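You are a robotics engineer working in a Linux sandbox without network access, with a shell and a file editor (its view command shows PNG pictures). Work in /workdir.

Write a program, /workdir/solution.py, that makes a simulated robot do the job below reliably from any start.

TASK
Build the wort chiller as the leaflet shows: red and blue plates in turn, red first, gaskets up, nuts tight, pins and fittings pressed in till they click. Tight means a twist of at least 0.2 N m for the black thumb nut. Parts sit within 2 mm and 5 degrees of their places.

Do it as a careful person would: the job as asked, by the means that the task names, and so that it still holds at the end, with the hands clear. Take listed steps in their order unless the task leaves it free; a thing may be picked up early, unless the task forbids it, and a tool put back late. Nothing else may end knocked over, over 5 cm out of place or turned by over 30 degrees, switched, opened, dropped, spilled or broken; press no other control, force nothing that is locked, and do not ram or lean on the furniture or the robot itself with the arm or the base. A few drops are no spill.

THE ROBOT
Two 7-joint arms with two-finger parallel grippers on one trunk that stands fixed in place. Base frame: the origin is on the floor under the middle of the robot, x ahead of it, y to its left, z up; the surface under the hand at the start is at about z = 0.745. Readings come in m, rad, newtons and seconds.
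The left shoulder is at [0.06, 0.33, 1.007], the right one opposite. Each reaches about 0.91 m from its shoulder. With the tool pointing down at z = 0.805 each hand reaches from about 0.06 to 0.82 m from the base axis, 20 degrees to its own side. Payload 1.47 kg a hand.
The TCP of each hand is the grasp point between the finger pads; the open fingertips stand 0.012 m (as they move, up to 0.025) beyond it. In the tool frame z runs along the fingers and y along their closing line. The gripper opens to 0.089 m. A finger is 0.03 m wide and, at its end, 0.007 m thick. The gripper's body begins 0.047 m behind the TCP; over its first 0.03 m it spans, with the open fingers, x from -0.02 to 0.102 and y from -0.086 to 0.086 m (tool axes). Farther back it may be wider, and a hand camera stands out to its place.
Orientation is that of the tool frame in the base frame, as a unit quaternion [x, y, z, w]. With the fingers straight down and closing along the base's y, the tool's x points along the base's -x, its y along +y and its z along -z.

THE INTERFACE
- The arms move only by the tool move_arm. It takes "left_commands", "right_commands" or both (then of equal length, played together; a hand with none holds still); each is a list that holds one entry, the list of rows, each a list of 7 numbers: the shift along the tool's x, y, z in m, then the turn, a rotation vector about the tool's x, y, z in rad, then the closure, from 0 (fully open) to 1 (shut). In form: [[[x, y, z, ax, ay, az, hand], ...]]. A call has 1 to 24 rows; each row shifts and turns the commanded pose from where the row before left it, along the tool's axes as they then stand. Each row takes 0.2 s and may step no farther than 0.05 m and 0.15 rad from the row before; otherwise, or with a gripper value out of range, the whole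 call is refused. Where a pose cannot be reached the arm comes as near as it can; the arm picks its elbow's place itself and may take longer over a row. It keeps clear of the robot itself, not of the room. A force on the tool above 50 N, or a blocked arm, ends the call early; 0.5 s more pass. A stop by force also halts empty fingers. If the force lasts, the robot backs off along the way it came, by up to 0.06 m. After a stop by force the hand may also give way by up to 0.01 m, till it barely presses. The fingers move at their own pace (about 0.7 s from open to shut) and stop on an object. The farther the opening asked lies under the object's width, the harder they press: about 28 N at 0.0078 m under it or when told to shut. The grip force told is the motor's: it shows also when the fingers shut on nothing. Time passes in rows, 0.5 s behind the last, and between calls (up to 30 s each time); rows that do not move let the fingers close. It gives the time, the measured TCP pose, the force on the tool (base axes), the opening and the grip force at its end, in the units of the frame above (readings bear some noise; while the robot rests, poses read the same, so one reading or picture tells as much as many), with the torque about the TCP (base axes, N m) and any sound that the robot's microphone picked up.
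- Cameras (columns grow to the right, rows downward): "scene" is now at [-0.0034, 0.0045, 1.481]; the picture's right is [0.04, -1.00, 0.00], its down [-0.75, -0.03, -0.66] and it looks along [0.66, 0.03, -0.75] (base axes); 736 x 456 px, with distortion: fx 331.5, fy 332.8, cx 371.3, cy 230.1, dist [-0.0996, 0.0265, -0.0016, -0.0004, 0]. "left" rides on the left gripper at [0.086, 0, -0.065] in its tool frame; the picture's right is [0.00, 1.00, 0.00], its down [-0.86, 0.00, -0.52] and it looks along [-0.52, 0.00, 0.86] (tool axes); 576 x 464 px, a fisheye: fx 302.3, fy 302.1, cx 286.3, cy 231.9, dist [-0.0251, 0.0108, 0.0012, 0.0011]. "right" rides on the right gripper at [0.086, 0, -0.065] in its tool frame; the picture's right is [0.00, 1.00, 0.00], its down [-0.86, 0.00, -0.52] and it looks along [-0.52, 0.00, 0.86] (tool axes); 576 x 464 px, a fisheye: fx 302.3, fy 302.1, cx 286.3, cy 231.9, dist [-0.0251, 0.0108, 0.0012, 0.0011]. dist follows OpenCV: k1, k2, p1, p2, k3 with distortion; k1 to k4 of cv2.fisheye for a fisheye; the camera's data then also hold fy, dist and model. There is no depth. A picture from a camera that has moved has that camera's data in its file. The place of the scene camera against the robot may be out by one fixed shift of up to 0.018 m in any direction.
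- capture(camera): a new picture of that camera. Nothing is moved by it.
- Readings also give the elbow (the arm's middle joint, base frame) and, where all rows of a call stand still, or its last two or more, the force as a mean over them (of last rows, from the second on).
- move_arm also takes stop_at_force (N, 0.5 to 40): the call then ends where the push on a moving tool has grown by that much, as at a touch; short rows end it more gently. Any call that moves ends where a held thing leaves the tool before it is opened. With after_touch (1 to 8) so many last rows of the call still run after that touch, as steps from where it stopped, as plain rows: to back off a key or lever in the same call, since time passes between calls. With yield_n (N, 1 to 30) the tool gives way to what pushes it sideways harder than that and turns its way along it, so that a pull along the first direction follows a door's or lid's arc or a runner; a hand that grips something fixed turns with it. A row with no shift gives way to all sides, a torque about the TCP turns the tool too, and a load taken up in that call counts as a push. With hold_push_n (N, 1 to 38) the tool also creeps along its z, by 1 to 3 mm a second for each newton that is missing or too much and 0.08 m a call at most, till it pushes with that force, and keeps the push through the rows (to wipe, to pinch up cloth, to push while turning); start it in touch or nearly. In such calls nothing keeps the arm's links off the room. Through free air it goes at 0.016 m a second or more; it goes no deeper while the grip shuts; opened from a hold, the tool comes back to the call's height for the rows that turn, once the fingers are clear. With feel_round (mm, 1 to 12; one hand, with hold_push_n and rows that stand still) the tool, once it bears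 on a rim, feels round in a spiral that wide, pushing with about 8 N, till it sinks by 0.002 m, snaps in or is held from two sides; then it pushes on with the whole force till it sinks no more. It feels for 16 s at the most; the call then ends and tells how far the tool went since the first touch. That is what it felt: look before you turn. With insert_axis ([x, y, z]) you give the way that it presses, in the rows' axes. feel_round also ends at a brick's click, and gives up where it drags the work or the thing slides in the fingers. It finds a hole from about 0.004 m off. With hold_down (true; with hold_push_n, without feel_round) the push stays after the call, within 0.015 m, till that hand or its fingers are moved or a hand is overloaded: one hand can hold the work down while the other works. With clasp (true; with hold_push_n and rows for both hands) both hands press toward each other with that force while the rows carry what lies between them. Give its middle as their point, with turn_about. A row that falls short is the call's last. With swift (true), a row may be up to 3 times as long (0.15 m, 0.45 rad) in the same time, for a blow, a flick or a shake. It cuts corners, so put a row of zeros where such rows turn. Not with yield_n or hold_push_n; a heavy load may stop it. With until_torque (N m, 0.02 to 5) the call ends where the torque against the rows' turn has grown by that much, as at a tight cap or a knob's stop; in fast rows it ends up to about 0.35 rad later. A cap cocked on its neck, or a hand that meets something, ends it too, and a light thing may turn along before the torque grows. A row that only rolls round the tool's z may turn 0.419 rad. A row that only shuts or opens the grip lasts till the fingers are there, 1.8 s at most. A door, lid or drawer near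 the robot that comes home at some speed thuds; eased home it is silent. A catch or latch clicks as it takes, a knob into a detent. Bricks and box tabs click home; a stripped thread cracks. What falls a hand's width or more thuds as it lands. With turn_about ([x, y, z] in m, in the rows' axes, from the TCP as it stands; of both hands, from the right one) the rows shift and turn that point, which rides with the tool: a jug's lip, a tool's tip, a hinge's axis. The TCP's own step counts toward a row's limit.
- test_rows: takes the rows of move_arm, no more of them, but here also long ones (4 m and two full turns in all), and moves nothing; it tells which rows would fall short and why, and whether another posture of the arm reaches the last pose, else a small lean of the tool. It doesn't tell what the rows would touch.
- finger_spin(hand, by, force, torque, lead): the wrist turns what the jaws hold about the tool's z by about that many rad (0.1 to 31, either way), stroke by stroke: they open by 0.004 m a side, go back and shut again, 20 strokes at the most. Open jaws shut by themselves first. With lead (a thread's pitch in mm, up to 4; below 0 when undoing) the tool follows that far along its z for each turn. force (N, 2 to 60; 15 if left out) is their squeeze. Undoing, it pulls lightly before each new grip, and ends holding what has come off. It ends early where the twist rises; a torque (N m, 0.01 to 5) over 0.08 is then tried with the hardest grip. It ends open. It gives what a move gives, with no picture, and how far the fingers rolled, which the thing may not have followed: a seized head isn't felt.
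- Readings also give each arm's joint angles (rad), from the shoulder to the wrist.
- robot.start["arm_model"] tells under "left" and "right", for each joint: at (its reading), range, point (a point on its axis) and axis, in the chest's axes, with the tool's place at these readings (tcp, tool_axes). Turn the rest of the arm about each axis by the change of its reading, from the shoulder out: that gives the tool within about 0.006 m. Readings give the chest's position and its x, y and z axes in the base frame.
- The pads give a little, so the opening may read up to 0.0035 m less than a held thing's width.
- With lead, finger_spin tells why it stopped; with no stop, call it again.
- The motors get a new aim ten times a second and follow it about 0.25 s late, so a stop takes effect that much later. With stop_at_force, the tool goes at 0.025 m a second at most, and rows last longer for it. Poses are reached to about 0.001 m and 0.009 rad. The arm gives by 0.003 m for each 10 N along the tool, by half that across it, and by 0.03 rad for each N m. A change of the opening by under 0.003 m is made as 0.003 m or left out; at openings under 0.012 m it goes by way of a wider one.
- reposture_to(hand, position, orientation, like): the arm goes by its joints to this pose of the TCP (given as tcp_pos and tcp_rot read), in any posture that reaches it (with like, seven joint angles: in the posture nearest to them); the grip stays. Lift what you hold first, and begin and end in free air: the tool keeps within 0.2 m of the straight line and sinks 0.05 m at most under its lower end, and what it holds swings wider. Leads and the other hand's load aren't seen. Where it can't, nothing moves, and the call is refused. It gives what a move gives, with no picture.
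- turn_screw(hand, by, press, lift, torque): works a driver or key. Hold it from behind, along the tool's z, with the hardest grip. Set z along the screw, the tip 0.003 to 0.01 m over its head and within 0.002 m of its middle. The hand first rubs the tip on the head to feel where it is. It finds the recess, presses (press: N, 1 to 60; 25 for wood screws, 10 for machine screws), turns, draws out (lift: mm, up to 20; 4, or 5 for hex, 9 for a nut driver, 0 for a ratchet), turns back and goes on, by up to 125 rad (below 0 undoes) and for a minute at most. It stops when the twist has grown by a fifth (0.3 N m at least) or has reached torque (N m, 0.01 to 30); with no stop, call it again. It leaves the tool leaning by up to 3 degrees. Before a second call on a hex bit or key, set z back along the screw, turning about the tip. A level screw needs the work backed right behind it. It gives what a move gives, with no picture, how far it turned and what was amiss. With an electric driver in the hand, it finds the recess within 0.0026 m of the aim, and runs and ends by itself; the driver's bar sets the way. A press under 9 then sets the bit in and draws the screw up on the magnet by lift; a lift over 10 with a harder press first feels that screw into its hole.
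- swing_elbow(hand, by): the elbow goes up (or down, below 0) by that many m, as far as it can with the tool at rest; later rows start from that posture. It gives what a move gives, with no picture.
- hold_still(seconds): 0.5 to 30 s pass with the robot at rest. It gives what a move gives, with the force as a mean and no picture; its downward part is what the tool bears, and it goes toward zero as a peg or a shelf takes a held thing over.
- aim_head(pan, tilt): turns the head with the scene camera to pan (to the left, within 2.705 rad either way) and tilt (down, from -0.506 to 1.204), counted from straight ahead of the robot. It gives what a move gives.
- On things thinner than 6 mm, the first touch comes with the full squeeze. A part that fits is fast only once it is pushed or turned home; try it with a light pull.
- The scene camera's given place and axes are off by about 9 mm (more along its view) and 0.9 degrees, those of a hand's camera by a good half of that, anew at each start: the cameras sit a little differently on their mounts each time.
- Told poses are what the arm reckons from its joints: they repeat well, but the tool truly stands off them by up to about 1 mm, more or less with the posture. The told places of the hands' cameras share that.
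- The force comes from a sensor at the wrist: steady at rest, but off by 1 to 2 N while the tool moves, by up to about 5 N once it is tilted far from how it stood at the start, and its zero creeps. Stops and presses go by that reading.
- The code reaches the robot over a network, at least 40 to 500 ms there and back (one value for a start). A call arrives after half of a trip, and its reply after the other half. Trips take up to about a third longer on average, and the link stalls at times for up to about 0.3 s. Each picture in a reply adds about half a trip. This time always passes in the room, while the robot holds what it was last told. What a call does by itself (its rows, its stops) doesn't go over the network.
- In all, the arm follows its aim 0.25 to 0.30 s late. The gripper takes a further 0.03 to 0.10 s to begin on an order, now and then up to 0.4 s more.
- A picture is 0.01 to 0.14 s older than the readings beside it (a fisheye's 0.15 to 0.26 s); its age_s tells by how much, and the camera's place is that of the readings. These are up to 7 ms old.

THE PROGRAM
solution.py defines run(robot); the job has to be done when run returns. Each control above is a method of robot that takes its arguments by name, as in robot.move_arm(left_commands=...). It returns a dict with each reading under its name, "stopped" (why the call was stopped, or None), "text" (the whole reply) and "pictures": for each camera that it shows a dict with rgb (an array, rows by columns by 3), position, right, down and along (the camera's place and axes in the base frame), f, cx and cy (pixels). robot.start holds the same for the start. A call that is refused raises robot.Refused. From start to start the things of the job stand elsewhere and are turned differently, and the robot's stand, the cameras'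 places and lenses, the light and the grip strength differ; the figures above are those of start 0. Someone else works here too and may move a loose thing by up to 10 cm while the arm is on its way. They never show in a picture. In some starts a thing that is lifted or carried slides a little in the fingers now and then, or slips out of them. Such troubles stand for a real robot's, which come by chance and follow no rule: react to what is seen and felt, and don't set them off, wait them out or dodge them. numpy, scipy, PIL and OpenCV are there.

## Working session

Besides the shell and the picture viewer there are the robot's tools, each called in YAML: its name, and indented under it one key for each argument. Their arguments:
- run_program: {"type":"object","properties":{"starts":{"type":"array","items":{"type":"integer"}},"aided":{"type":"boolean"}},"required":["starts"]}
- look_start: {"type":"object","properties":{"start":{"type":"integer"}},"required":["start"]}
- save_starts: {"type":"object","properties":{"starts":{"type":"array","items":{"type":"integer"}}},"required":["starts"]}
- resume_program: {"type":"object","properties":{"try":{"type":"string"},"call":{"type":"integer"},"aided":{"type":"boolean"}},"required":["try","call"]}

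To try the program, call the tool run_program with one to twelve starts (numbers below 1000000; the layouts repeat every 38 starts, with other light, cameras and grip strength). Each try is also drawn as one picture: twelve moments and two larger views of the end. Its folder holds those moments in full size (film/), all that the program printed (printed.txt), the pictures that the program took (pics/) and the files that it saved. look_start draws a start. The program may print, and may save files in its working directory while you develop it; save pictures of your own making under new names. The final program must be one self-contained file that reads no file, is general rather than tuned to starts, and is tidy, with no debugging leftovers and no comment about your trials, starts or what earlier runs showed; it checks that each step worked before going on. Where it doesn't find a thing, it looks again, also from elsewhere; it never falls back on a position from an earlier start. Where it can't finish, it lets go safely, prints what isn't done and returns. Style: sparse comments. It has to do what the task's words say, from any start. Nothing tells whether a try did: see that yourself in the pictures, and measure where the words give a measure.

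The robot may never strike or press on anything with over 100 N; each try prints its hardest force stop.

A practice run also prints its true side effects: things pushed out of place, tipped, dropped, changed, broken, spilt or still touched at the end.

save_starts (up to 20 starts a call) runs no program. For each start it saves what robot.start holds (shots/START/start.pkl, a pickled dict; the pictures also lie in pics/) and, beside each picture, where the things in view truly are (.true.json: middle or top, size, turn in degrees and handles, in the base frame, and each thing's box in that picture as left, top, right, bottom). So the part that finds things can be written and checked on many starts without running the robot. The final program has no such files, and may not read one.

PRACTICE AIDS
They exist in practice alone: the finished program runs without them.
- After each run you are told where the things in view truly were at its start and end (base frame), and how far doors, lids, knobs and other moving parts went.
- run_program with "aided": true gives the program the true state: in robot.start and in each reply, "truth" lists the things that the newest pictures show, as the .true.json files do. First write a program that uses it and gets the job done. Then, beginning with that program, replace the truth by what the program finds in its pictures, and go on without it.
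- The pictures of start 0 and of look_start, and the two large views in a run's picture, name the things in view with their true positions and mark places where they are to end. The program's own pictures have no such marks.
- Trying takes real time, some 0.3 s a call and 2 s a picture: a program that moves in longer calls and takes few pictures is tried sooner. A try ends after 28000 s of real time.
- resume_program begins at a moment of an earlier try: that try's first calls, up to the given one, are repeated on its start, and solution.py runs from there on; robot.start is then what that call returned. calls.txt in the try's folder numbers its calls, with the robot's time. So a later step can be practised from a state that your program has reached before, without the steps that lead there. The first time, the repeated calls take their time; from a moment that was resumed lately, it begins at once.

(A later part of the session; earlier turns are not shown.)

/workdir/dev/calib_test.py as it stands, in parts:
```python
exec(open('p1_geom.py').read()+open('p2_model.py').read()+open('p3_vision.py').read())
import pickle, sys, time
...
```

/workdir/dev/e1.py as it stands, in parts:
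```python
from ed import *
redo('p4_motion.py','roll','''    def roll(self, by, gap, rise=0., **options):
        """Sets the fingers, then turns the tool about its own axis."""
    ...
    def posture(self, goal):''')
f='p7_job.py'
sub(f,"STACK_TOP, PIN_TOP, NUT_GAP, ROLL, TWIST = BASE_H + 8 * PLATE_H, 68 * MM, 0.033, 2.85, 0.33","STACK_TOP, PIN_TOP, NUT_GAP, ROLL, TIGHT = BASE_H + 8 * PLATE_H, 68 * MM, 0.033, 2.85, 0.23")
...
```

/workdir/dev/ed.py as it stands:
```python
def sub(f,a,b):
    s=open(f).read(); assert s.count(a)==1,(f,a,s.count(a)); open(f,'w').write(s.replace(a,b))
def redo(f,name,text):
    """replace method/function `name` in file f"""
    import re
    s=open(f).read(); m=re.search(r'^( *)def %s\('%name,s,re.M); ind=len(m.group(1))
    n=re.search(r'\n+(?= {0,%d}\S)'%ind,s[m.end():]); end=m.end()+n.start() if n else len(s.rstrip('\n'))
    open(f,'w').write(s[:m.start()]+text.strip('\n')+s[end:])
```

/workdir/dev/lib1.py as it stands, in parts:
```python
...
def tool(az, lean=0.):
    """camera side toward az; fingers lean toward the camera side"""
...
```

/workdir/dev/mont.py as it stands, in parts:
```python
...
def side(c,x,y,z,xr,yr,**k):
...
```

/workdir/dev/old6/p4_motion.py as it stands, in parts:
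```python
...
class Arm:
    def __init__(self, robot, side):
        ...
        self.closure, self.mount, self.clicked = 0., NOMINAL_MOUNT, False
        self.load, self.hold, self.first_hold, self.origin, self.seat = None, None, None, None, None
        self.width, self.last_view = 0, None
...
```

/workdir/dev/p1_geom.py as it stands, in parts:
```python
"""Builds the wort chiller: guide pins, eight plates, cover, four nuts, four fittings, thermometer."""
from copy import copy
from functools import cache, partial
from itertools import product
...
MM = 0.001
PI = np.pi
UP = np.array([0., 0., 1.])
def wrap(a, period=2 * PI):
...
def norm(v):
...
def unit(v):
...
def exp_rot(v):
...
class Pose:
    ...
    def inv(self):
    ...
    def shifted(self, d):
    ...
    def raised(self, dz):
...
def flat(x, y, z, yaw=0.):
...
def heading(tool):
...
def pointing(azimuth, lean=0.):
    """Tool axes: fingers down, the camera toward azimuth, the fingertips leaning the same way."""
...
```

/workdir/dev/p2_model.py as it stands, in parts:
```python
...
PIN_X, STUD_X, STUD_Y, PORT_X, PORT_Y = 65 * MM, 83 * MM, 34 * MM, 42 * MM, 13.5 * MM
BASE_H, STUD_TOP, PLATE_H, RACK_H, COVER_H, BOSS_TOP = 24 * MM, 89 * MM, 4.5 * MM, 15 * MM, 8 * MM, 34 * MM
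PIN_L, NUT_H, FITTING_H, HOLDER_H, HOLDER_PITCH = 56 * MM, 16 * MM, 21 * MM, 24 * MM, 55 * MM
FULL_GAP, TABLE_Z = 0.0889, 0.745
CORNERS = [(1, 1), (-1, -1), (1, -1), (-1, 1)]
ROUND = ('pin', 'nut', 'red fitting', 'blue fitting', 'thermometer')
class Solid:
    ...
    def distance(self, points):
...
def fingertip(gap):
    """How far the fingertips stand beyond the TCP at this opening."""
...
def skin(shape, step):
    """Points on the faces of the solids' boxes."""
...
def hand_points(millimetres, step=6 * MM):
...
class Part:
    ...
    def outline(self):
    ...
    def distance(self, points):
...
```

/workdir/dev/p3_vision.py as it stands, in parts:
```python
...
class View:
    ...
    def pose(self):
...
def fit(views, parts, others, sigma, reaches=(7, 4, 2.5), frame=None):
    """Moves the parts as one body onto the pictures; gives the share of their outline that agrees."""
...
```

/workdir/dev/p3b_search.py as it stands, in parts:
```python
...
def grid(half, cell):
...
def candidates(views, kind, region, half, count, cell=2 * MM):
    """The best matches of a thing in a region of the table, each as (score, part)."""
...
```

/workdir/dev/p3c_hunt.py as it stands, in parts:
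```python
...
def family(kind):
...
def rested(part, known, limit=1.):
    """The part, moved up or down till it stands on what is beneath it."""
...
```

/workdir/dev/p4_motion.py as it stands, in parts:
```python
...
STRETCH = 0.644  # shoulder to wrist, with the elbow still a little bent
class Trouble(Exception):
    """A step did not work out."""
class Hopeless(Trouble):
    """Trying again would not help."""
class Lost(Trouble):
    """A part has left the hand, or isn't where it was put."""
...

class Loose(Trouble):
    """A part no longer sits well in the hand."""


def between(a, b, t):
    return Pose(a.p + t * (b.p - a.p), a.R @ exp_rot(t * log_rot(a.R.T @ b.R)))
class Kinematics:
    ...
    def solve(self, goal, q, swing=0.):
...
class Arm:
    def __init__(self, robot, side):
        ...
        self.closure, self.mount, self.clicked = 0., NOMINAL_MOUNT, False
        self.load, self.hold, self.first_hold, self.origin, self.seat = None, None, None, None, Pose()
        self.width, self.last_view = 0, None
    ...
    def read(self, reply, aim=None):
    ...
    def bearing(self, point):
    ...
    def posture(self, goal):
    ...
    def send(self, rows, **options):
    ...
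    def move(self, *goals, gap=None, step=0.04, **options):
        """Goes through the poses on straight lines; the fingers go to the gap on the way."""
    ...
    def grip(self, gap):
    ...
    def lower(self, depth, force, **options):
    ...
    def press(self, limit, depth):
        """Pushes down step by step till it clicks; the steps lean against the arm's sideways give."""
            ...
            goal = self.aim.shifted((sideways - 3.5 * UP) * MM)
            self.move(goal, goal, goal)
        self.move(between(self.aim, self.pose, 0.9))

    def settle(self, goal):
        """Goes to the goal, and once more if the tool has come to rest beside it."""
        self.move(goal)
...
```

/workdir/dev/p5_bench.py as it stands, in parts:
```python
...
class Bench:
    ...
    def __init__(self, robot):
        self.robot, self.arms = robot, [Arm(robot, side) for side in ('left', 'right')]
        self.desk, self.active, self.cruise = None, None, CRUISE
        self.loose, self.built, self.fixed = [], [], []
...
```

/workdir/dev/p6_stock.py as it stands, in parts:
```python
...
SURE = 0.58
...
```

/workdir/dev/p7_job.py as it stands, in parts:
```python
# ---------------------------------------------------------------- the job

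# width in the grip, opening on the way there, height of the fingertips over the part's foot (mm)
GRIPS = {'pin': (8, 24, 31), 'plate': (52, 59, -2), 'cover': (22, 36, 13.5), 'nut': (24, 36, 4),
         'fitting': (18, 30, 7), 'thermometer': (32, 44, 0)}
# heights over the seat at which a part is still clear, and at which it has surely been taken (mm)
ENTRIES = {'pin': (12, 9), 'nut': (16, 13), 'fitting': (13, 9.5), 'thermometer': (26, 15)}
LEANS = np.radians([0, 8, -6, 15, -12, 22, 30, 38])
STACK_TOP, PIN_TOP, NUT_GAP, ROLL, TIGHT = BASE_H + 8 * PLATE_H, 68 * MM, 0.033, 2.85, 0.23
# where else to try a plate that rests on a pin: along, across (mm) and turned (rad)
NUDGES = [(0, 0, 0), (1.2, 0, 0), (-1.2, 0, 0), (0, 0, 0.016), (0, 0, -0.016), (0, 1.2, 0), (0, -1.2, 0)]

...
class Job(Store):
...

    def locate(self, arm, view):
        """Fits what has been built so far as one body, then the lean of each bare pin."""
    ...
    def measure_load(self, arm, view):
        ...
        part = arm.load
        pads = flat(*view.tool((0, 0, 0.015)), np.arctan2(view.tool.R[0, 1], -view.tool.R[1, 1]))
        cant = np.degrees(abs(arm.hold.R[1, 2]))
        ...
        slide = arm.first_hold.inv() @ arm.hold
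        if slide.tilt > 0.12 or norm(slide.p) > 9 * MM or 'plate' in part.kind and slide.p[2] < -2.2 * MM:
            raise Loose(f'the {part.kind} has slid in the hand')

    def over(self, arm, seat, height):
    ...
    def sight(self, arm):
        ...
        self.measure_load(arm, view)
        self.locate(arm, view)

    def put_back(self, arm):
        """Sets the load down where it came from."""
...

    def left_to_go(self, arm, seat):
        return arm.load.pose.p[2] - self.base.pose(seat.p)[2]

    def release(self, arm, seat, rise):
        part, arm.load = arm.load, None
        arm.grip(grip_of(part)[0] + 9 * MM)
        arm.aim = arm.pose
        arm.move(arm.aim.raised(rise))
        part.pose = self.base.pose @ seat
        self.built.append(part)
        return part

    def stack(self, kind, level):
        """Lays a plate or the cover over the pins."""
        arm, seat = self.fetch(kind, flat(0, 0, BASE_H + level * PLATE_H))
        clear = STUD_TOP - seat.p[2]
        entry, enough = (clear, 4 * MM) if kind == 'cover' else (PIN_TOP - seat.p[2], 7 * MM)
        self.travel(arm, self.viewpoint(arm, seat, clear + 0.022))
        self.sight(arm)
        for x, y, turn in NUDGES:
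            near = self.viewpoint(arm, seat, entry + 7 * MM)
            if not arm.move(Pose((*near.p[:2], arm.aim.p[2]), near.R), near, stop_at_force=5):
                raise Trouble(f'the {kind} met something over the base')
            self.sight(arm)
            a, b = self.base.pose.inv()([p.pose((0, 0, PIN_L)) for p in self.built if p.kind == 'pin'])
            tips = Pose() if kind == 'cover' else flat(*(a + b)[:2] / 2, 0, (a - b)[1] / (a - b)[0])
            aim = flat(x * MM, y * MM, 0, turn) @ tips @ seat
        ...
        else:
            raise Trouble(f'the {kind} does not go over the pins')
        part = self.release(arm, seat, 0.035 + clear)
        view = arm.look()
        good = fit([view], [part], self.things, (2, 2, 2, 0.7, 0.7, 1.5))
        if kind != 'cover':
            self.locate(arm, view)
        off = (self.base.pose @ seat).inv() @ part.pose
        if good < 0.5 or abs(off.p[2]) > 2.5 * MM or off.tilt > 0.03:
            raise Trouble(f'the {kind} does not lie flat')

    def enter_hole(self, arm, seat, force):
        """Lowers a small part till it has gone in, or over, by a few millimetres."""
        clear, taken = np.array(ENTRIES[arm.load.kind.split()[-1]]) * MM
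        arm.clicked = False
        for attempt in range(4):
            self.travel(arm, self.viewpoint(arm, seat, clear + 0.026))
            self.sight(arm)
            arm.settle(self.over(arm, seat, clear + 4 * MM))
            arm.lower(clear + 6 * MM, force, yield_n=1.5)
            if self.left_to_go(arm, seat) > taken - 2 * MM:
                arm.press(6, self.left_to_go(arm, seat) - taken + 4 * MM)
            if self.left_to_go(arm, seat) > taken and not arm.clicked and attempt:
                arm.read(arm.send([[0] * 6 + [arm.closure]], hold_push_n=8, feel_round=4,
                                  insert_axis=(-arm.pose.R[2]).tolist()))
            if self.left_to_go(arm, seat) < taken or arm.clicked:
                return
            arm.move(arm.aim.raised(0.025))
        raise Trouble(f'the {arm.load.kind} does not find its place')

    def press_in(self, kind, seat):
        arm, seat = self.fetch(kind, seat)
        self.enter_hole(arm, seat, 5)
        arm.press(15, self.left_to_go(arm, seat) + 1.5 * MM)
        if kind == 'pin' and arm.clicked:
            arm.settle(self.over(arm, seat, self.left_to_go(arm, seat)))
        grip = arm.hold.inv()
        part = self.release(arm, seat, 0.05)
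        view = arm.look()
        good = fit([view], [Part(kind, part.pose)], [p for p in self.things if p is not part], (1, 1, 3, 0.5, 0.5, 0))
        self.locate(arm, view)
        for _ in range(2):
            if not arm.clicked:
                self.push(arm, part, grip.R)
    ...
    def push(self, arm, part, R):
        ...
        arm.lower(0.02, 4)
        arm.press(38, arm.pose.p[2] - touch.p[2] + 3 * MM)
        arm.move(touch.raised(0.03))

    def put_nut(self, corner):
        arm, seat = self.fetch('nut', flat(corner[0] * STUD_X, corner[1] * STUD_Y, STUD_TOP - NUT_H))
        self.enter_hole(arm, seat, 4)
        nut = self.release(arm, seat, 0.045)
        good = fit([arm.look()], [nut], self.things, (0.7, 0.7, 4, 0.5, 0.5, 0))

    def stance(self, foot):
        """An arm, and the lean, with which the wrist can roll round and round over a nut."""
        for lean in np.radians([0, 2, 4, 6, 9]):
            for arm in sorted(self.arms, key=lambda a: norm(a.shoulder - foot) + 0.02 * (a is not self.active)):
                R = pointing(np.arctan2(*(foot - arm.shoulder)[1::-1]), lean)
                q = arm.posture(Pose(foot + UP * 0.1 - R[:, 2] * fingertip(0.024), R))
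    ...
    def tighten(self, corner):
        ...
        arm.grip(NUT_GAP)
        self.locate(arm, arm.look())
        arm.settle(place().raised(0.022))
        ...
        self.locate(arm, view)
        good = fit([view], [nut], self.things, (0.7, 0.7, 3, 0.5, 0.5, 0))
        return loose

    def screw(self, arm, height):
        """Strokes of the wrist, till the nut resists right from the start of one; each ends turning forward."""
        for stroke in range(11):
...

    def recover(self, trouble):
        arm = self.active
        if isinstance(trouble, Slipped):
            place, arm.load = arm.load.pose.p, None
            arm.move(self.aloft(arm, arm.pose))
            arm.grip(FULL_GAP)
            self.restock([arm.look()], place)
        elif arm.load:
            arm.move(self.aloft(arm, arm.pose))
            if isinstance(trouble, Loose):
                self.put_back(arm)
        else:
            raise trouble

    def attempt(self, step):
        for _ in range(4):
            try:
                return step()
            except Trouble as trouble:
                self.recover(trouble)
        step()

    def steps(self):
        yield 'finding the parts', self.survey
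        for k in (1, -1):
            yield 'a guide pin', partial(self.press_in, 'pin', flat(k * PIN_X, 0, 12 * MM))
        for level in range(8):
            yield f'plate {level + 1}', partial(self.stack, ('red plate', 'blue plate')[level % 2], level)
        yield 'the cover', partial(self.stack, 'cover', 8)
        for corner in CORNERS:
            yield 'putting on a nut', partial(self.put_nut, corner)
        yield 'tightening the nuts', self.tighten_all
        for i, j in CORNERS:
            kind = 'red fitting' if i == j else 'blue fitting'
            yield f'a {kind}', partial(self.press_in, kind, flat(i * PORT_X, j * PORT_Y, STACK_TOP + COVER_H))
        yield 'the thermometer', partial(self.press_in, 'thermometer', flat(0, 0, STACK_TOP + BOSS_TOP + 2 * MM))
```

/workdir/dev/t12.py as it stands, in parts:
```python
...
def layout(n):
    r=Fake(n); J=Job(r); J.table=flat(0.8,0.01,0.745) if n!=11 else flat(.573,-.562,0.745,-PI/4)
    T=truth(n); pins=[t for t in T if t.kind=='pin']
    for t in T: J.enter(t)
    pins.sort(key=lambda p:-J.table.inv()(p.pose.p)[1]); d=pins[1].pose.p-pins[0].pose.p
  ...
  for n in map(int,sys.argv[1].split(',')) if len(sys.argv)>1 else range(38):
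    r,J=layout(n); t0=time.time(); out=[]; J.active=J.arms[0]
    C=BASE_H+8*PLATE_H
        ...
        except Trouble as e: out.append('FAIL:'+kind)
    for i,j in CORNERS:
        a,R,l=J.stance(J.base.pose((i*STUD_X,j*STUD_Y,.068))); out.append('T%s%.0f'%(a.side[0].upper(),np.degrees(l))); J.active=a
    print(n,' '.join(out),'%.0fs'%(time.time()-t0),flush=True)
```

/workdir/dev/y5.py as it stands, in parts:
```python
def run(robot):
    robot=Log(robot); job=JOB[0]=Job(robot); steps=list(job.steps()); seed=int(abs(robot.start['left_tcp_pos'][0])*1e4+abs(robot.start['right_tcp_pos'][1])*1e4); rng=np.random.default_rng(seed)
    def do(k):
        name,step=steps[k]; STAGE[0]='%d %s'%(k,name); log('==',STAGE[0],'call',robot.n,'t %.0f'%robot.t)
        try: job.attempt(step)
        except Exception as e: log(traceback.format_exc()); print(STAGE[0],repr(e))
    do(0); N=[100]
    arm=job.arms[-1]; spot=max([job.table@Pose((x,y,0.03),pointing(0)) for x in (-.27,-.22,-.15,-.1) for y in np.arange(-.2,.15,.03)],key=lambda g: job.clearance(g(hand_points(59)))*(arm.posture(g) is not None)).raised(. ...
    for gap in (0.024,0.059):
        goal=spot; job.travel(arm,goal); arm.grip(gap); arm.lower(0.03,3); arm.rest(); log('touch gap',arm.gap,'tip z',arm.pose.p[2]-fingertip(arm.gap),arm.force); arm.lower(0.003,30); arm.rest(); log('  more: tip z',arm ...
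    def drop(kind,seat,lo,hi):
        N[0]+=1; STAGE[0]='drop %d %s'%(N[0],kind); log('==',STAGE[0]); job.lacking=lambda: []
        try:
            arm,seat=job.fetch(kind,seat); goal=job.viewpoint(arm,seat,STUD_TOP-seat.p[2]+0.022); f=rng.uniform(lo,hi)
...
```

```bash
cd /workdir/dev; cat > p7_hands.py <<'EOF'
# ---------------------------------------------------------------- taking parts, and setting them down

# width in the grip, opening on the way there, height of the fingertips over the part's foot (mm)
GRIPS = {'pin': (8, 24, 31), 'plate': (52, 59, -6), 'cover': (22, 36, 13.5), 'nut': (24, 36, 4),
         'fitting': (18, 30, 7), 'thermometer': (32, 44, -1)}
LEANS = np.radians([0, 8, -6, 15, -12, 22, 30, 38])


def grip_of(part):
    return np.array(GRIPS[family(part.kind)]) * MM


def grasp(part, azimuth, lean, cant=0., along=0., ease=0., reach=0.):
    """The tool's pose in the frame of a part that it holds.

    It leans along the pads and cants across them; it holds the part off its middle by along,
    less deep by ease, and past its axis by reach."""
    width, _, low = grip_of(part)
    R = pointing(azimuth, lean) @ exp_rot([cant, 0, 0])
    height = 0.014 * abs(np.sin(lean)) + reach * abs(np.cos(lean))
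    z = low + ease + height - abs(cant) * width / 2 if R[2, 2] < 0.01 else part.top - MM - height
    return Pose((along * np.cos(azimuth), 0, z) + R[:, 2] * (reach - fingertip(width)), R)


def styles(part, turning=False):
    """The kinds of grasp to try on a part, each with its drawback; turning ones stand it up from any pose."""
    if 'plate' in part.kind:
        return [(4 * abs(lean) + (lean < 0) + 25 * abs(cant) + abs(along) / 15 + 0.5 * ease, (lean, cant, along * MM, ease * MM))
                for lean, cant, along, ease in product(LEANS, (0, 0.1, -0.1), (0, -22, 22, -44, 44), (0, 4, 6.5))]
    if turning and part.tilted:
        return [(2 * abs(abs(lean) - part.pose.tilt) + 6 / reach, (lean, 0, 0, 0, reach * MM))
                for lean, reach in product(np.radians(range(-150, 151, 10)), (10, 7, 4, 2.5, 1.5))
                if abs(abs(lean) - part.pose.tilt) < 1.1 and (abs(lean) < 1.6) == (part.pose.tilt < 2.2)]
    if part.tilted and part.kind in ROUND:
        return [(4 / reach - lean, (lean, 0, 0, 0, reach * MM)) for lean, reach in product(LEANS[-3:], (9, 6, 4))
                if part.pose.tilt - lean < 0.6 and (part.kind == 'thermometer' or part.pose.tilt < 0.6)]
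    return [((8 if part.kind in ROUND else 4) * abs(lean) + (lean < 0) + 0.6 * ease, (lean, 0, 0, ease * MM))
            for lean, ease in product(LEANS, (0, 4) if part.stray else (0,))]


def grasps(part, style):
    count = 24 if part.kind in ROUND else 4 if part.kind == 'cover' else 2
    return [grasp(part, azimuth, *style) for azimuth in np.arange(count) * 2 * PI / count]


def way_out(tool):
    """Upward, but between the jaws."""
    return unit(UP - tool.R[2, 1] * tool.R[:, 1])


class Hands(Store):
    @property
    def base(self):
        return self.built[0]

    @property
    def loaded(self):
        return next((arm for arm in self.arms if arm.load), None)

    def strain(self, arm, tool, gap, part, hanging=0.):
        """How awkward a pose at a part is for an arm: infinite where it is out of reach or too tight."""
        if tool.R[2, 2] > 0.01 or norm(tool((0, 0, -0.247)) - arm.shoulder) > STRETCH + 0.08:
            return np.inf
        hand = tool(hand_points(round(gap / MM)))
        lifts = (0, 0.012, 0.03) if abs(tool.R[2, 1]) > 0.12 else (0,)
        room = min(self.clearance(hand + lift * way_out(tool), [part]) for lift in lifts)
        q = arm.posture(tool) if room > 1.5 * MM else None
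        aloft = tool.raised(max(self.cruise + 3 * MM + hanging - hand[:, 2].min(), 0))
        if q is None or abs(q[6]) > 2.9 or arm.kin.solve(aloft, q) is None:
            return np.inf
        links = arm.kin.links(q)[1]
        room = min(room, self.clearance(links, [part], 0.05))
        awkward = max(norm(links[3] - arm.shoulder) - 0.61, 0) / 0.02 + 5 * (abs(q[6]) > 2.7)
        return np.inf if room < 1.5 * MM else max(8 * MM - room, 0) / (3 * MM) + awkward

    def takes(self, arm, part, holds):
        hanging = max(grip_of(part)[2], 0) + 0.021 * (part.kind == 'thermometer')
        return [self.strain(arm, part.pose @ hold, grip_of(part)[1], part, hanging) for hold in holds]

    def ways(self, arm, part, seat, style):
        """Ways to take a part and to hold it on its seat, as (strain, grasp, turned seat)."""
        holds = grasps(part, style)
        takes, n = self.takes(arm, part, holds), len(holds)
        if min(takes) == np.inf:
            return []
        place = (self.base.pose @ seat).raised(8 * MM - style[3] if 'plate' in part.kind else 0)
        puts = [self.strain(arm, place @ hold, grip_of(part)[0] + 9 * MM, part) for hold in holds]
        return [(takes[i] + puts[j] + 0.02 * abs(wrap(2 * PI * (j - i) / n + place.yaw - part.pose.yaw)),
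                 holds[i], seat @ flat(0, 0, 0, 2 * PI * (j - i) / n))
                for i, j in product(range(n), repeat=2) if part.kind in ROUND or (i - j) % (n // 2) == 0]

    def plan(self, parts, seat):
        """The arm, part, grasp and turned seat that strain least, if there are any; the busy arm is preferred."""
        choices = [(drawback + (arm is not self.active) + 0.1 * norm(part.pose.p - arm.shoulder), arm, part, style)
                   for arm, part in product(self.arms, parts) for drawback, style in styles(part)]
        best = (np.inf,)
        for drawback, arm, part, style in sorted(choices, key=lambda choice: choice[0]):
            if drawback > best[0] - (3.2 if 'plate' in part.kind else 0.5):
                break
            options = [(cost + drawback, arm, part, *way) for cost, *way in self.ways(arm, part, seat, style)]
            best = min([best] + options, key=lambda option: option[0])
        return best[1:]

    def fetch(self, kind, seat):
        """Picks up a part for a seat on the base, a fallen one first; gives the arm and the seat as turned for it."""
        self.seat = seat
        for turn in (0.5, -0.5) * 5:
            parts = [p for p in self.loose if p.kind == kind]
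            first = [p for p in parts if p.stray] or parts
            if self.loaded and self.loaded.seat:
                return self.loaded, self.loaded.seat
            if self.loaded:
                self.search(self.set_down(self.loaded))
            elif not parts:
                self.sweep_again(turn)
                if turn < 0 and not any(p.kind == kind for p in self.loose):
                    raise Hopeless(f'a {kind} is nowhere on the table')
            elif way := self.plan(first, seat):
                self.pick(*way)
            elif not (self.shift(first[0]) or 'plate' in kind and self.drag(first[0])):
                if len(first) == len(parts):
                    raise Hopeless(f'no hand can take a {kind} from where it lies')
                first[0].stray = False
        raise Trouble(f'a {kind} could not be picked up')

    def pick(self, arm, part, hold, seat=None):
        count, arm.seat = len(self.things), seat
        if not (self.approach(arm, part, hold) and self.take(arm, part, hold)) and len(self.things) < count:
            self.search(part.middle)

    def approach(self, arm, part, hold):
        count, planned, opening = len(self.things), part.pose.p, grip_of(part)[1]
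        self.travel(arm, self.aloft(arm, part.pose @ hold))
        arm.grip(opening)
        view = arm.look()
        self.recheck([view], planned, 0.16)
        if len(self.things) < count or not self.confirm([view], part) or norm(part.pose.p - planned) > 6 * MM:
            return False
        goal = part.pose @ hold
        height = part.outline()[:, 2].max() + 0.018 - goal(hand_points(round(opening / MM)))[:, 2].min()
        ready = goal.shifted(way_out(goal) * min(height, 0.06))
        if not arm.move(Pose((*ready.p[:2], max(arm.aim.p[2], ready.p[2])), ready.R), ready):
            self.rise(arm)
            self.forget(part)
            return False
        return self.confirm([arm.look()], part) and norm(part.pose.p - planned) < 8 * MM

    def take(self, arm, part, hold):
        width, opening, _ = grip_of(part)
        goal = part.pose @ hold
        ready = goal.shifted(way_out(goal) * (arm.aim.p - goal.p) @ np.outer(way_out(goal), way_out(goal)) if False else
                             way_out(goal) * ((arm.aim.p - goal.p) @ way_out(goal)))
        touched = not arm.move(ready, goal, stop_at_force=6)
        self.forget(part)
        if arm.pose.p[2] - goal.p[2] < 2.5 * MM:
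            if touched:
                arm.move(arm.pose.raised(1.2 * MM))
            arm.grip(0)
            if abs(arm.gap - width) < 2.5 * MM:
                arm.load, arm.hold, arm.width = part, arm.pose.inv() @ part.pose, width
                arm.hold.p[1] = 0
                arm.first_hold, arm.origin = arm.hold, None if part.stray else part.pose
                for hand in self.arms:
                    hand.clicked = False
                arm.move(arm.aim.raised(0.022), step=0.008)
                arm.move(self.aloft(arm, arm.aim))
                self.fly_high(False)
                return True
            arm.grip(opening)
        arm.move(ready)
        self.rise(arm)
        return False

    def free_places(self, part, hold):
        """Poses in which to set a part down: on its foot, or on its side if it is held from below."""
        if 'plate' in part.kind:
            return [p.pose @ flat(0, 0, 0, turn) for p in self.known('rest') for turn in (0, PI)
                    if self.clearance(p.pose(skin(part.shape[:1], 0.01) + 4 * MM * UP), [part]) > 3 * MM]
        spots = self.table(grid((0.121, 0.37), 0.03).reshape(-1, 3) - [0.11, 0, 0])
        room = np.min([p.distance(spots + 0.01 * UP) for p in self.things if p is not part], axis=0) - part.radius
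        worth, places = np.where(room > 0.01, np.minimum(room, 0.05) - 0.05 * norm(spots - self.base.pose.p), -np.inf), []
        turns = [np.eye(3)] if hold.R[2, 2] < 0.01 else [exp_rot(hold.R[:, 1] * k * PI / 2) for k in (1, -1)]
        while worth.max() > -np.inf and len(places) < 120:
            spot = spots[worth.argmax()]
            worth[norm(spots - spot) < 0.07] = -np.inf
            places += [rested(Part(part.kind, flat(*spot, yaw) @ Pose(R=R)), []).pose
                       for yaw in np.arange(12) * PI / 6 for R in turns]
        return places

    def resting_place(self, arm, part, hold, home=None):
        """The best free place for a part in this grasp, as (strain, pose); it may be let go a little over it."""
        best, places = (np.inf, None), [home] * bool(home) + self.free_places(part, hold)
        for drop, place in product((0, 4, 8), places):
            if best[0] < 2 + drop:
                break
            cost = self.strain(arm, place.raised(drop * MM) @ hold, grip_of(part)[1], part) + drop
            best = min(best, (cost, place.raised(drop * MM)), key=lambda option: option[0])
        return best

    def shift(self, part):
        """Picks up a part that lies badly, to set it down better; tells whether there was a way."""
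        options = []
        for arm, (drawback, style) in product(self.arms, styles(part, turning=True)):
            holds = [h for h in grasps(part, style) if abs((part.pose @ h).R[2, 1]) < 0.3]
            options += [(cost + drawback + 5 * abs((part.pose @ hold).R[2, 1]), arm, hold)
                        for cost, hold in zip(self.takes(arm, part, holds), holds) if cost < np.inf]
        best, tried = (np.inf,), set()
        for cost, arm, hold in sorted(options, key=lambda option: option[0]):
            key = arm, round(hold.R[2, 2], 2), round(hold.R[2, 0], 2)
            if key not in tried and cost < best[0] - 3:
                tried.add(key)
                best = min(best, (cost + self.resting_place(arm, part, hold)[0], arm, part, hold), key=lambda b: b[0])
        if best[1:]:
            self.pick(*best[1:])
        return bool(best[1:])

    def set_down(self, arm):
        """Puts the load where it came from, or on a free place; gives the place."""
        part, hold = arm.load, arm.hold.inv()
        place = self.resting_place(arm, part, hold, arm.origin)[1]
        if place is None:
            raise Trouble(f'there is no place to set the {part.kind} down')
        goal = place @ hold
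        self.travel(arm, self.aloft(arm, goal))
        arm.move(goal.raised(0.02))
        arm.move(goal.raised(-MM), stop_at_force=3)
        self.let_go(arm)
        return place.p

    def let_go(self, arm):
        arm.load = None
        arm.grip(min(arm.gap + 9 * MM, FULL_GAP))
        arm.aim = arm.pose
        arm.move(arm.aim.raised(0.02), step=0.008)
        self.rise(arm)

    def poke(self, part, points, radius):
        """An arm, and its pose with the shut fingertips on the first of the points, that suits them all."""
        best = (np.inf, None, None)
        for lean, arm, turn in product(LEANS, self.arms, np.arange(12) * PI / 6):
            drawback = 8 * abs(lean) + (lean < 0) + (arm is not self.active) + 0.2 * abs(wrap(turn))
            if drawback < best[0] - 0.5:
                R = pointing(heading(arm.pose) + turn, lean)
                tools = [Pose(point + UP * radius * abs(np.sin(lean)) - R[:, 2] * fingertip(0), R) for point in points]
                cost = drawback + max(self.strain(arm, tool, 0, part) for tool in tools)
                best = min(best, (cost, arm, tools[0]), key=lambda option: option[0])
        return best[1:]

    def drag(self, plate):
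        """Draws a plate into the open with the fingertips on its top; tells whether there was a way."""
        face = skin(plate.shape[:1], 8 * MM) * [1, 1, 0] + 4 * MM * UP
        sides = np.array([(x, y, 6) for x in (-16, 0, 16) for y in (-34, 34)]) * MM
        gap = lambda points: self.clearance(points, [plate, self.desk])
        options, first = [], min(gap(plate.pose(face)), 0) - 0.7 * MM
        for yaw, length in product(plate.pose.yaw + np.arange(16) * PI / 8, (0.03, 0.055, 0.085)):
            step = length * np.array([np.cos(yaw), np.sin(yaw), 0])
            end = flat(*(plate.pose.p + step)[:2], TABLE_Z, plate.pose.yaw)
            if self.desk.distance(end(0.6 * face)).max() < 3 * MM and min(
                    gap(plate.pose(face) + t * step) for t in np.linspace(0.1, 1, 8)) > first:
                options.append((min(gap(end(sides)), 0.015) + min(gap(end(face)), 0.01) - 0.08 * length, step))
        top = plate.pose(4 * MM * UP) + 0.018 * np.sin(plate.pose.tilt) * UP
        for _, step in sorted(options, key=lambda option: -option[0])[:6]:
            arm, touch = self.poke(plate, [top, top + step], 0.016)
            if arm:
                self.travel(arm, self.aloft(arm, touch))
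                arm.grip(0)
                arm.move(touch.raised(0.02))
                arm.lower(0.04, 3)
                arm.move(arm.aim.shifted(step), step=4 * MM, hold_push_n=7)
                self.rise(arm)
                self.forget(plate)
                self.search(plate.middle + step)
                return True
        return False
EOF
python - <<'EOF'
from ed import *
sub('p7_hands.py',"""        ready = goal.shifted(way_out(goal) * (arm.aim.p - goal.p) @ np.outer(way_out(goal), way_out(goal)) if False else
                             way_out(goal) * ((arm.aim.p - goal.p) @ way_out(goal)))
""","""        ready = goal.shifted(way_out(goal) * ((arm.aim.p - goal.p) @ way_out(goal)))
""")
s=open('p7_job.py').read()
a=s.index('    def locate(self'); body=s[a:]
head='''# ---------------------------------------------------------------- the job

# heights over the seat at which a part is still clear, and at which it has surely been taken (mm)
ENTRIES = {'pin': (12, 9), 'nut': (16, 13), 'fitting': (13, 9.5), 'thermometer': (24, 15)}
STACK_TOP, PIN_TOP, NUT_GAP, ROLL, TIGHT = BASE_H + 8 * PLATE_H, 68 * MM, 0.033, 2.85, 0.23
# where else to try a plate that rests on a pin: along, across (mm) and turned (rad)
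NUDGES = [(0, 0, 0), (1.2, 0, 0), (-1.2, 0, 0), (0, 0, 0.016), (0, 0, -0.016), (0, 1.2, 0), (0, -1.2, 0)]


class Job(Hands):
'''
open('p8_job.py','w').write(head+body)
import os; os.remove('p7_job.py')
f='p8_job.py'
redo(f,'locate','''
    def fit_built(self, views, pose):
        """Fits what has been built so far as one body, from a pose of the base; tells whether it is there."""
        marks, before = [p for p in self.built if p.kind in ('base', 'cover')], self.base.pose
        self.move_built(flat(*pose.p[:2], TABLE_Z, pose.yaw))
        first, loads = self.base.pose, [a.load for a in self.arms if a.load]
        good = fit(views, marks, self.things + loads, (3, 3, 0.4, 0.1, 0.1, 2), (8, 4, 2.5, 2.5))
        self.move_built(self.base.pose, first, marks)
        if good < 0.5:
            self.move_built(before)
        return good >= 0.5

    def find_base(self):
        before, views = self.base.pose, self.look_at(self.base.pose.p)
        poses = [before] + [p.pose for _, p in candidates(views, 'base', Pose(before.p, self.table.R), (0.24, 0.24), 5)]
        return any(self.fit_built(views, flat(*p.p, before.yaw + wrap(p.yaw - before.yaw, PI))) for p in poses)

    def locate(self, view):
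        """Finds the base afresh, then the lean of each bare pin."""
        if not self.fit_built([view], self.base.pose):
            self.rise(self.active)
            raise Trouble('the base has moved' if self.find_base() else 'the base is not where it was')
        others = self.things + [a.load for a in self.arms if a.load]
        for pin in [p for p in self.built if p.kind == 'pin' and self.built[-1].kind in ('pin', 'red plate', 'blue plate')]:
            before, ray = pin.pose, pin.pose((0, 0, PIN_L)) - view.pose.p
            pivot = flat(*before((0, 0, 6 * MM)), np.arctan2(ray[1], ray[0]))
            end_on = norm(ray[:2]) < -0.5 * ray[2]
            if fit([view], [pin], others, (0.15, 0.15, 0, 2, 2 * end_on, 0), frame=pivot) < SURE or pin.pose.tilt > 0.06:
                pin.pose = before
''')
s=open(f).read().replace('self.locate(arm, view)','self.locate(view)').replace('self.locate(arm, arm.look())','self.locate(arm.look())'); open(f,'w').write(s)
sub(f,"np.arctan2(view.tool.R[0, 1], -view.tool.R[1, 1]))","heading(view.tool))")
sub(f,"""        if slide.tilt > 0.12 or norm(slide.p) > 9 * MM or 'plate' in part.kind and slide.p[2] < -2.2 * MM:
            raise Loose(f'the {part.kind} has slid in the hand')
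""","""        by_the_rim = 'plate' in part.kind and arm.hold.inv()(UP * fingertip(arm.width))[2] > -MM
        if slide.tilt > 0.12 or norm(slide.p) > 9 * MM or by_the_rim and slide.p[2] < -2.2 * MM:
            arm.seat = None
            raise Trouble(f'the {part.kind} has slid in the hand')
""")
sub('p4_motion.py','''class Loose(Trouble):
    """A part no longer sits well in the hand."""


''','')
sub('p4_motion.py',"None, None, None, None, Pose()","None, None, None, None, None")
sub('p5_bench.py',"self.desk, self.active, self.cruise = None, None, CRUISE","self.desk, self.active, self.seat, self.cruise = None, None, None, CRUISE")
redo(f,'put_back','''
    def seated(self, kind, seat, above):
        """The part, if there is one, that has got to a seat or near enough over it, be it by a fall."""
        for part in [p for p in self.things if p.kind == kind]:
            off = (self.base.pose @ seat).inv() @ part.pose
            square = off.tilt < 0.15 if kind in ROUND else off.tilt < 0.03 and abs(wrap(off.yaw, PI)) < 0.05
            if square and norm(off.p[:2]) < 3.5 * MM and -3 * MM < off.p[2] < above:
                if part in self.loose:
                    self.forget(part)
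                    self.built.append(part)
                    part.pose = self.base.pose @ seat
                return part
        return None
''')
redo(f,'release','''
    def release(self, arm, seat, rise):
        """Lets go of a part on its seat, and looks whether it has stayed there."""
        part, height = arm.load, self.left_to_go(arm, seat)
        arm.load = None
        arm.grip(arm.width + 9 * MM)
        arm.aim = arm.pose
        arm.move(arm.aim.raised(rise))
        view, place, others = arm.look(), self.base.pose @ seat, list(self.things)
        part.pose = place
        self.built.append(part)
        if part.kind in ROUND:
            there = arm.clicked or any(fit([view], [Part(part.kind, place.raised(z))], others, (1, 1, 2, 0.5, 0.5, 0)) > 0.3
                                       for z in (0, height / 2, height))
        else:
            good = fit([view], [part], others, (2, 2, 2, 0.7, 0.7, 1.5))
            there = good > 0.5 and abs(part.pose.p[2] - place.p[2]) < 2.8 * MM and part.pose.tilt < 0.03
        if not there:
            self.forget(part)
            raise Lost(f'the {part.kind} does not sit in its place', place.p)
        self.locate(view)
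        return part
''')
sub(f,"""        arm, seat = self.fetch(kind, flat(0, 0, BASE_H + level * PLATE_H))
""","""        seat = flat(0, 0, BASE_H + level * PLATE_H)
        if self.seated(kind, seat, 3 * MM):
            return
        arm, seat = self.fetch(kind, seat)
""")
sub(f,"(PIN_TOP - seat.p[2], 7 * MM)","(PIN_TOP - seat.p[2], 9.5 * MM)")
sub(f,"""        part = self.release(arm, seat, 0.035 + clear)
        view = arm.look()
        good = fit([view], [part], self.things, (2, 2, 2, 0.7, 0.7, 1.5))
        if kind != 'cover':
            self.locate(view)
        off = (self.base.pose @ seat).inv() @ part.pose
        if good < 0.5 or abs(off.p[2]) > 2.5 * MM or off.tilt > 0.03:
            raise Trouble(f'the {kind} does not lie flat')
""","""        self.release(arm, seat, 0.035 + clear)
""")
sub(f,"""        else:
            raise Trouble(f'the {kind} does not go over the pins')
""","""        else:
            arm.seat = None
            raise Trouble(f'the {kind} does not go over the pins')
""")
redo(f,'enter_hole','''
    def enter_hole(self, arm, seat, force):
        """Lowers a small part till it has gone in, or over, by a few millimetres."""
        kind = arm.load.kind
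        clear, taken = np.array(ENTRIES[family(kind)]) * MM
        for _ in range(3):
            self.travel(arm, self.viewpoint(arm, seat, clear + 0.026))
            self.sight(arm)
            arm.settle(self.over(arm, seat, clear + 4 * MM))
            arm.lower(clear + 6 * MM, force, yield_n=1.5)
            if self.left_to_go(arm, seat) > taken - MM and not arm.clicked:
                arm.read(arm.send([[0] * 6 + [arm.closure]], hold_push_n=8, feel_round=4,
                                  insert_axis=(-arm.pose.R[2]).tolist()))
            if self.left_to_go(arm, seat) < taken and self.beside(arm, seat) < 4 * MM or arm.clicked:
                return
            arm.move(arm.aim.raised(clear + 0.015 - self.left_to_go(arm, seat)))
        arm.seat = None
        raise Trouble(f'the {kind} does not find its place')
''')
sub(f,"    def left_to_go(self, arm, seat):","""    def beside(self, arm, seat):
        return norm((arm.load.pose.p - self.base.pose(seat.p))[:2])

    def left_to_go(self, arm, seat):""")
redo(f,'press_in','''
    def press_in(self, kind, seat):
        part = self.seated(kind, seat, (ENTRIES[family(kind)][1] + 0.5) * MM)
        if part is None:
            arm, seat = self.fetch(kind, seat)
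            self.enter_hole(arm, seat, 5)
            arm.press(15, self.left_to_go(arm, seat) + 1.5 * MM)
            if kind == 'pin' and arm.clicked:
                arm.settle(self.over(arm, seat, self.left_to_go(arm, seat)))
            part = self.release(arm, seat, 0.05)
        if not any(arm.clicked for arm in self.arms):
            self.push(part)
''')
redo(f,'push','''
    def push(self, part):
        """Presses on a part's top with the shut fingers till it clicks, or is as far down as it goes."""
        arm, touch = self.poke(part, [part.pose(UP * part.top)], 0.015 if part.kind == 'thermometer' else 4 * MM)
        if arm is None:
            raise Hopeless(f'no hand can press the {part.kind} home')
        self.travel(arm, self.aloft(arm, touch.raised(0.02)))
        arm.grip(0)
        arm.settle(touch.raised(0.018))
        arm.lower(0.02, 4)
        arm.press(38, arm.pose.p[2] - touch.p[2] + 3 * MM)
        pressed, height = arm.hardest > 30, arm.pose.p[2] - touch.p[2]
        arm.move(touch.raised(0.03))
        if not (arm.clicked or pressed and abs(height) < MM):
            self.forget(part)
            raise Lost(f'the {part.kind} has not clicked', part.middle)
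''')
sub('p4_motion.py',"""            self.move(goal, goal, goal)
        self.move(between(self.aim, self.pose, 0.9))
""","""            self.move(goal, goal, goal)
        force = self.force[2]
        self.move(between(self.aim, self.pose, 0.9))
        return force
""")
sub(f,"""        arm.press(38, arm.pose.p[2] - touch.p[2] + 3 * MM)
        pressed, height = arm.hardest > 30, arm.pose.p[2] - touch.p[2]
""","""        force = arm.press(38, arm.pose.p[2] - touch.p[2] + 3 * MM)
        height = arm.pose.p[2] - touch.p[2]
""")
sub(f,"arm.clicked or pressed and abs","arm.clicked or force > 30 and abs")
redo(f,'put_nut','''
    def put_nut(self, corner):
        seat = flat(corner[0] * STUD_X, corner[1] * STUD_Y, STUD_TOP - NUT_H)
        if not self.seated('nut', seat, 9 * MM):
            arm, seat = self.fetch('nut', seat)
            self.enter_hole(arm, seat, 4)
            self.release(arm, seat, 0.045)
''')
sub(f,"R = pointing(np.arctan2(*(foot - arm.shoulder)[1::-1]), lean)","R = pointing(arm.bearing(foot), lean)")
sub(f,"""        good = fit([view], [nut], self.things, (0.7, 0.7, 3, 0.5, 0.5, 0))
        return loose
""","""        good = fit([view], [nut], self.things, (0.7, 0.7, 3, 0.5, 0.5, 0))
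        if good < 0.4 or nut.pose.p[2] - self.base.pose(stud.p)[2] > 2.5 * MM:
            raise Trouble('a nut is not down on the cover')
        return loose
""")
redo(f,'recover','''
    def recover(self, trouble):
        """Gets the hand clear, and finds what has been lost."""
        arm = self.active
        if arm and arm.load:
            self.rise(arm)
        elif arm:
            self.let_go(arm)
        if isinstance(trouble, Lost):
            seat = self.base.pose @ self.seat
            self.search(trouble.place, seat if norm((seat.p - trouble.place)[:2]) < 0.05 else None)
            if self.lacking():
                self.sweep_again(0)
''')
redo(f,'attempt','''
    def attempt(self, step):
        trouble = None
        for _ in range(7):
            try:
                if trouble:
                    self.recover(trouble)
                return step()
            except Hopeless:
                raise
            except Trouble as latest:
                trouble = latest
        raise Hopeless(str(trouble))

    def withdraw(self, arm):
        """Sets down what a hand still holds, and takes the arm away."""
        with suppress(Trouble):
            if arm.load:
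                self.rise(arm)
                self.set_down(arm)
        with suppress(Trouble):
            if arm.load:
                arm.lower(0.25, 4)
        if self.desk and arm is self.active:
            self.let_go(arm)
            self.swing(arm, self.parking(arm))
''')
sub('p1_geom.py',"from copy import copy\n","from contextlib import suppress\nfrom copy import copy\n")
open('p9_run.py','w').write('''def run(robot):
    job = Job(robot)
    steps = list(job.steps())
    for k, (name, step) in enumerate(steps):
        try:
            job.attempt(step)
        except (Trouble, robot.Refused) as trouble:
            print(f'Stopped: {trouble}. Not done: ' + ', '.join(name for name, _ in steps[k:]) + '.')
            break
    else:
        print('The chiller is built.')
    job.withdraw(job.loaded or job.active or job.arms[0])
''')
EOF
cat > t12b.py <<'EOF'
import re
s=open('t12.py').read()
s=s.replace("J.table=flat(0.8,0.01,0.745) if n!=11 else flat(.573,-.562,0.745,-PI/4)","J.desk=Part('table',flat(0.8,0.01,0.745) if n!=11 else flat(.573,-.562,0.745,-PI/4))")
s=s.replace("for t in T: J.enter(t)","for t in T: J.enter(t)")
a=s.index("        try:\n"); b=s.index("    for i,j in CORNERS:\n        a,R,l")
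s=s[:a]+'''        t1=time.time(); way=J.plan([p for p in J.loose if p.kind==kind],seat); slow=max(slow,time.time()-t1)
        if not way: out.append('FAIL:'+kind); continue
        arm,part,hold,turned=way; cant=np.arcsin(-hold.R[2,1]); lean=np.arcsin(hold.R[2,0]); cost=J.takes(arm,part,[hold])[0]; tip=hold(UP*fingertip(grip_of(part)[0]))
        tag='%s%s%d'%(kind.split()[-1][:2],arm.side[0].upper(),round(np.degrees(lean)))+'/%.0f'%cost+'*'*int(abs(cant)>.01)+('x%.0fz%.0f'%(abs(tip[0])*1e3,(tip[2]-.014*abs(np.sin(lean))+abs(cant)*.026)*1e3) if 'plate' in kind else '')
        if abs(lean)>.3 or cost>2.5 or abs(cant)>.01 or ('plate' in kind and not tag.endswith('x0z-6')): out.append(tag)
        J.loose.remove(part); part.pose=J.base.pose@turned; J.built.append(part); J.active=arm
        if kind in ROUND and kind!='nut' and not J.poke(part,[part.pose(UP*part.top)],.004)[0]: out.append('NOPOKE')
'''+s[b:]
s=s.replace("out=[]; J.active","out=[]; slow=0; J.active").replace("out.append('T%s%.0f'%(a.side[0].upper(),np.degrees(l)))","l and out.append('T%s%.0f'%(a.side[0].upper(),np.degrees(l)))").replace("'%.0fs'%(time.time()-t0)","'%.0f/%.0fs'%(slow,time.time()-t0)")
open('t12.py','w').write(s)
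EOF
python t12b.py; rm t12b.py; (OMP_NUM_THREADS=1 python t12.py $(seq -s, 0 18) > /tmp/a.txt 2>&1 &  OMP_NUM_THREADS=1 python t12.py $(seq -s, 19 37) > /tmp/b.txt 2>&1; wait); cat /tmp/a.txt /tmp/b.txt | cut -c1-200
```

```text
0 TR6 2/13s
1  1/10s
2  1/8s
3 TL9 2/8s
4 plL8/2*x0z-2 1/9s
5  2/8s
6  2/8s
7  1/6s
8  1/7s
9  1/9s
10 TL6 1/7s
11 plR30/2x44z-6 1/7s
12  2/8s
13  1/6s
14 TR2 2/10s
15 TR4 2/10s
16 plL8/3x0z-6 2/8s
17  2/9s
18 TR9 2/13s
19  1/7s
20  3/10s
21 plL8/2*x0z-2 coR22/0 2/8s
22  1/6s
23  2/11s
24  3/8s
25 TR2 2/10s
26  1/7s
27 plL8/2*x0z-2 TR2 2/9s
28  1/6s
29  2/8s
30 TR4 1/11s
31  2/8s
32  2/8s
33 TL9 1/9s
34 TR2 TL4 2/10s
35  1/6s
36 TR9 2/13s
37 plL30/2x0z-6 1/7s
```

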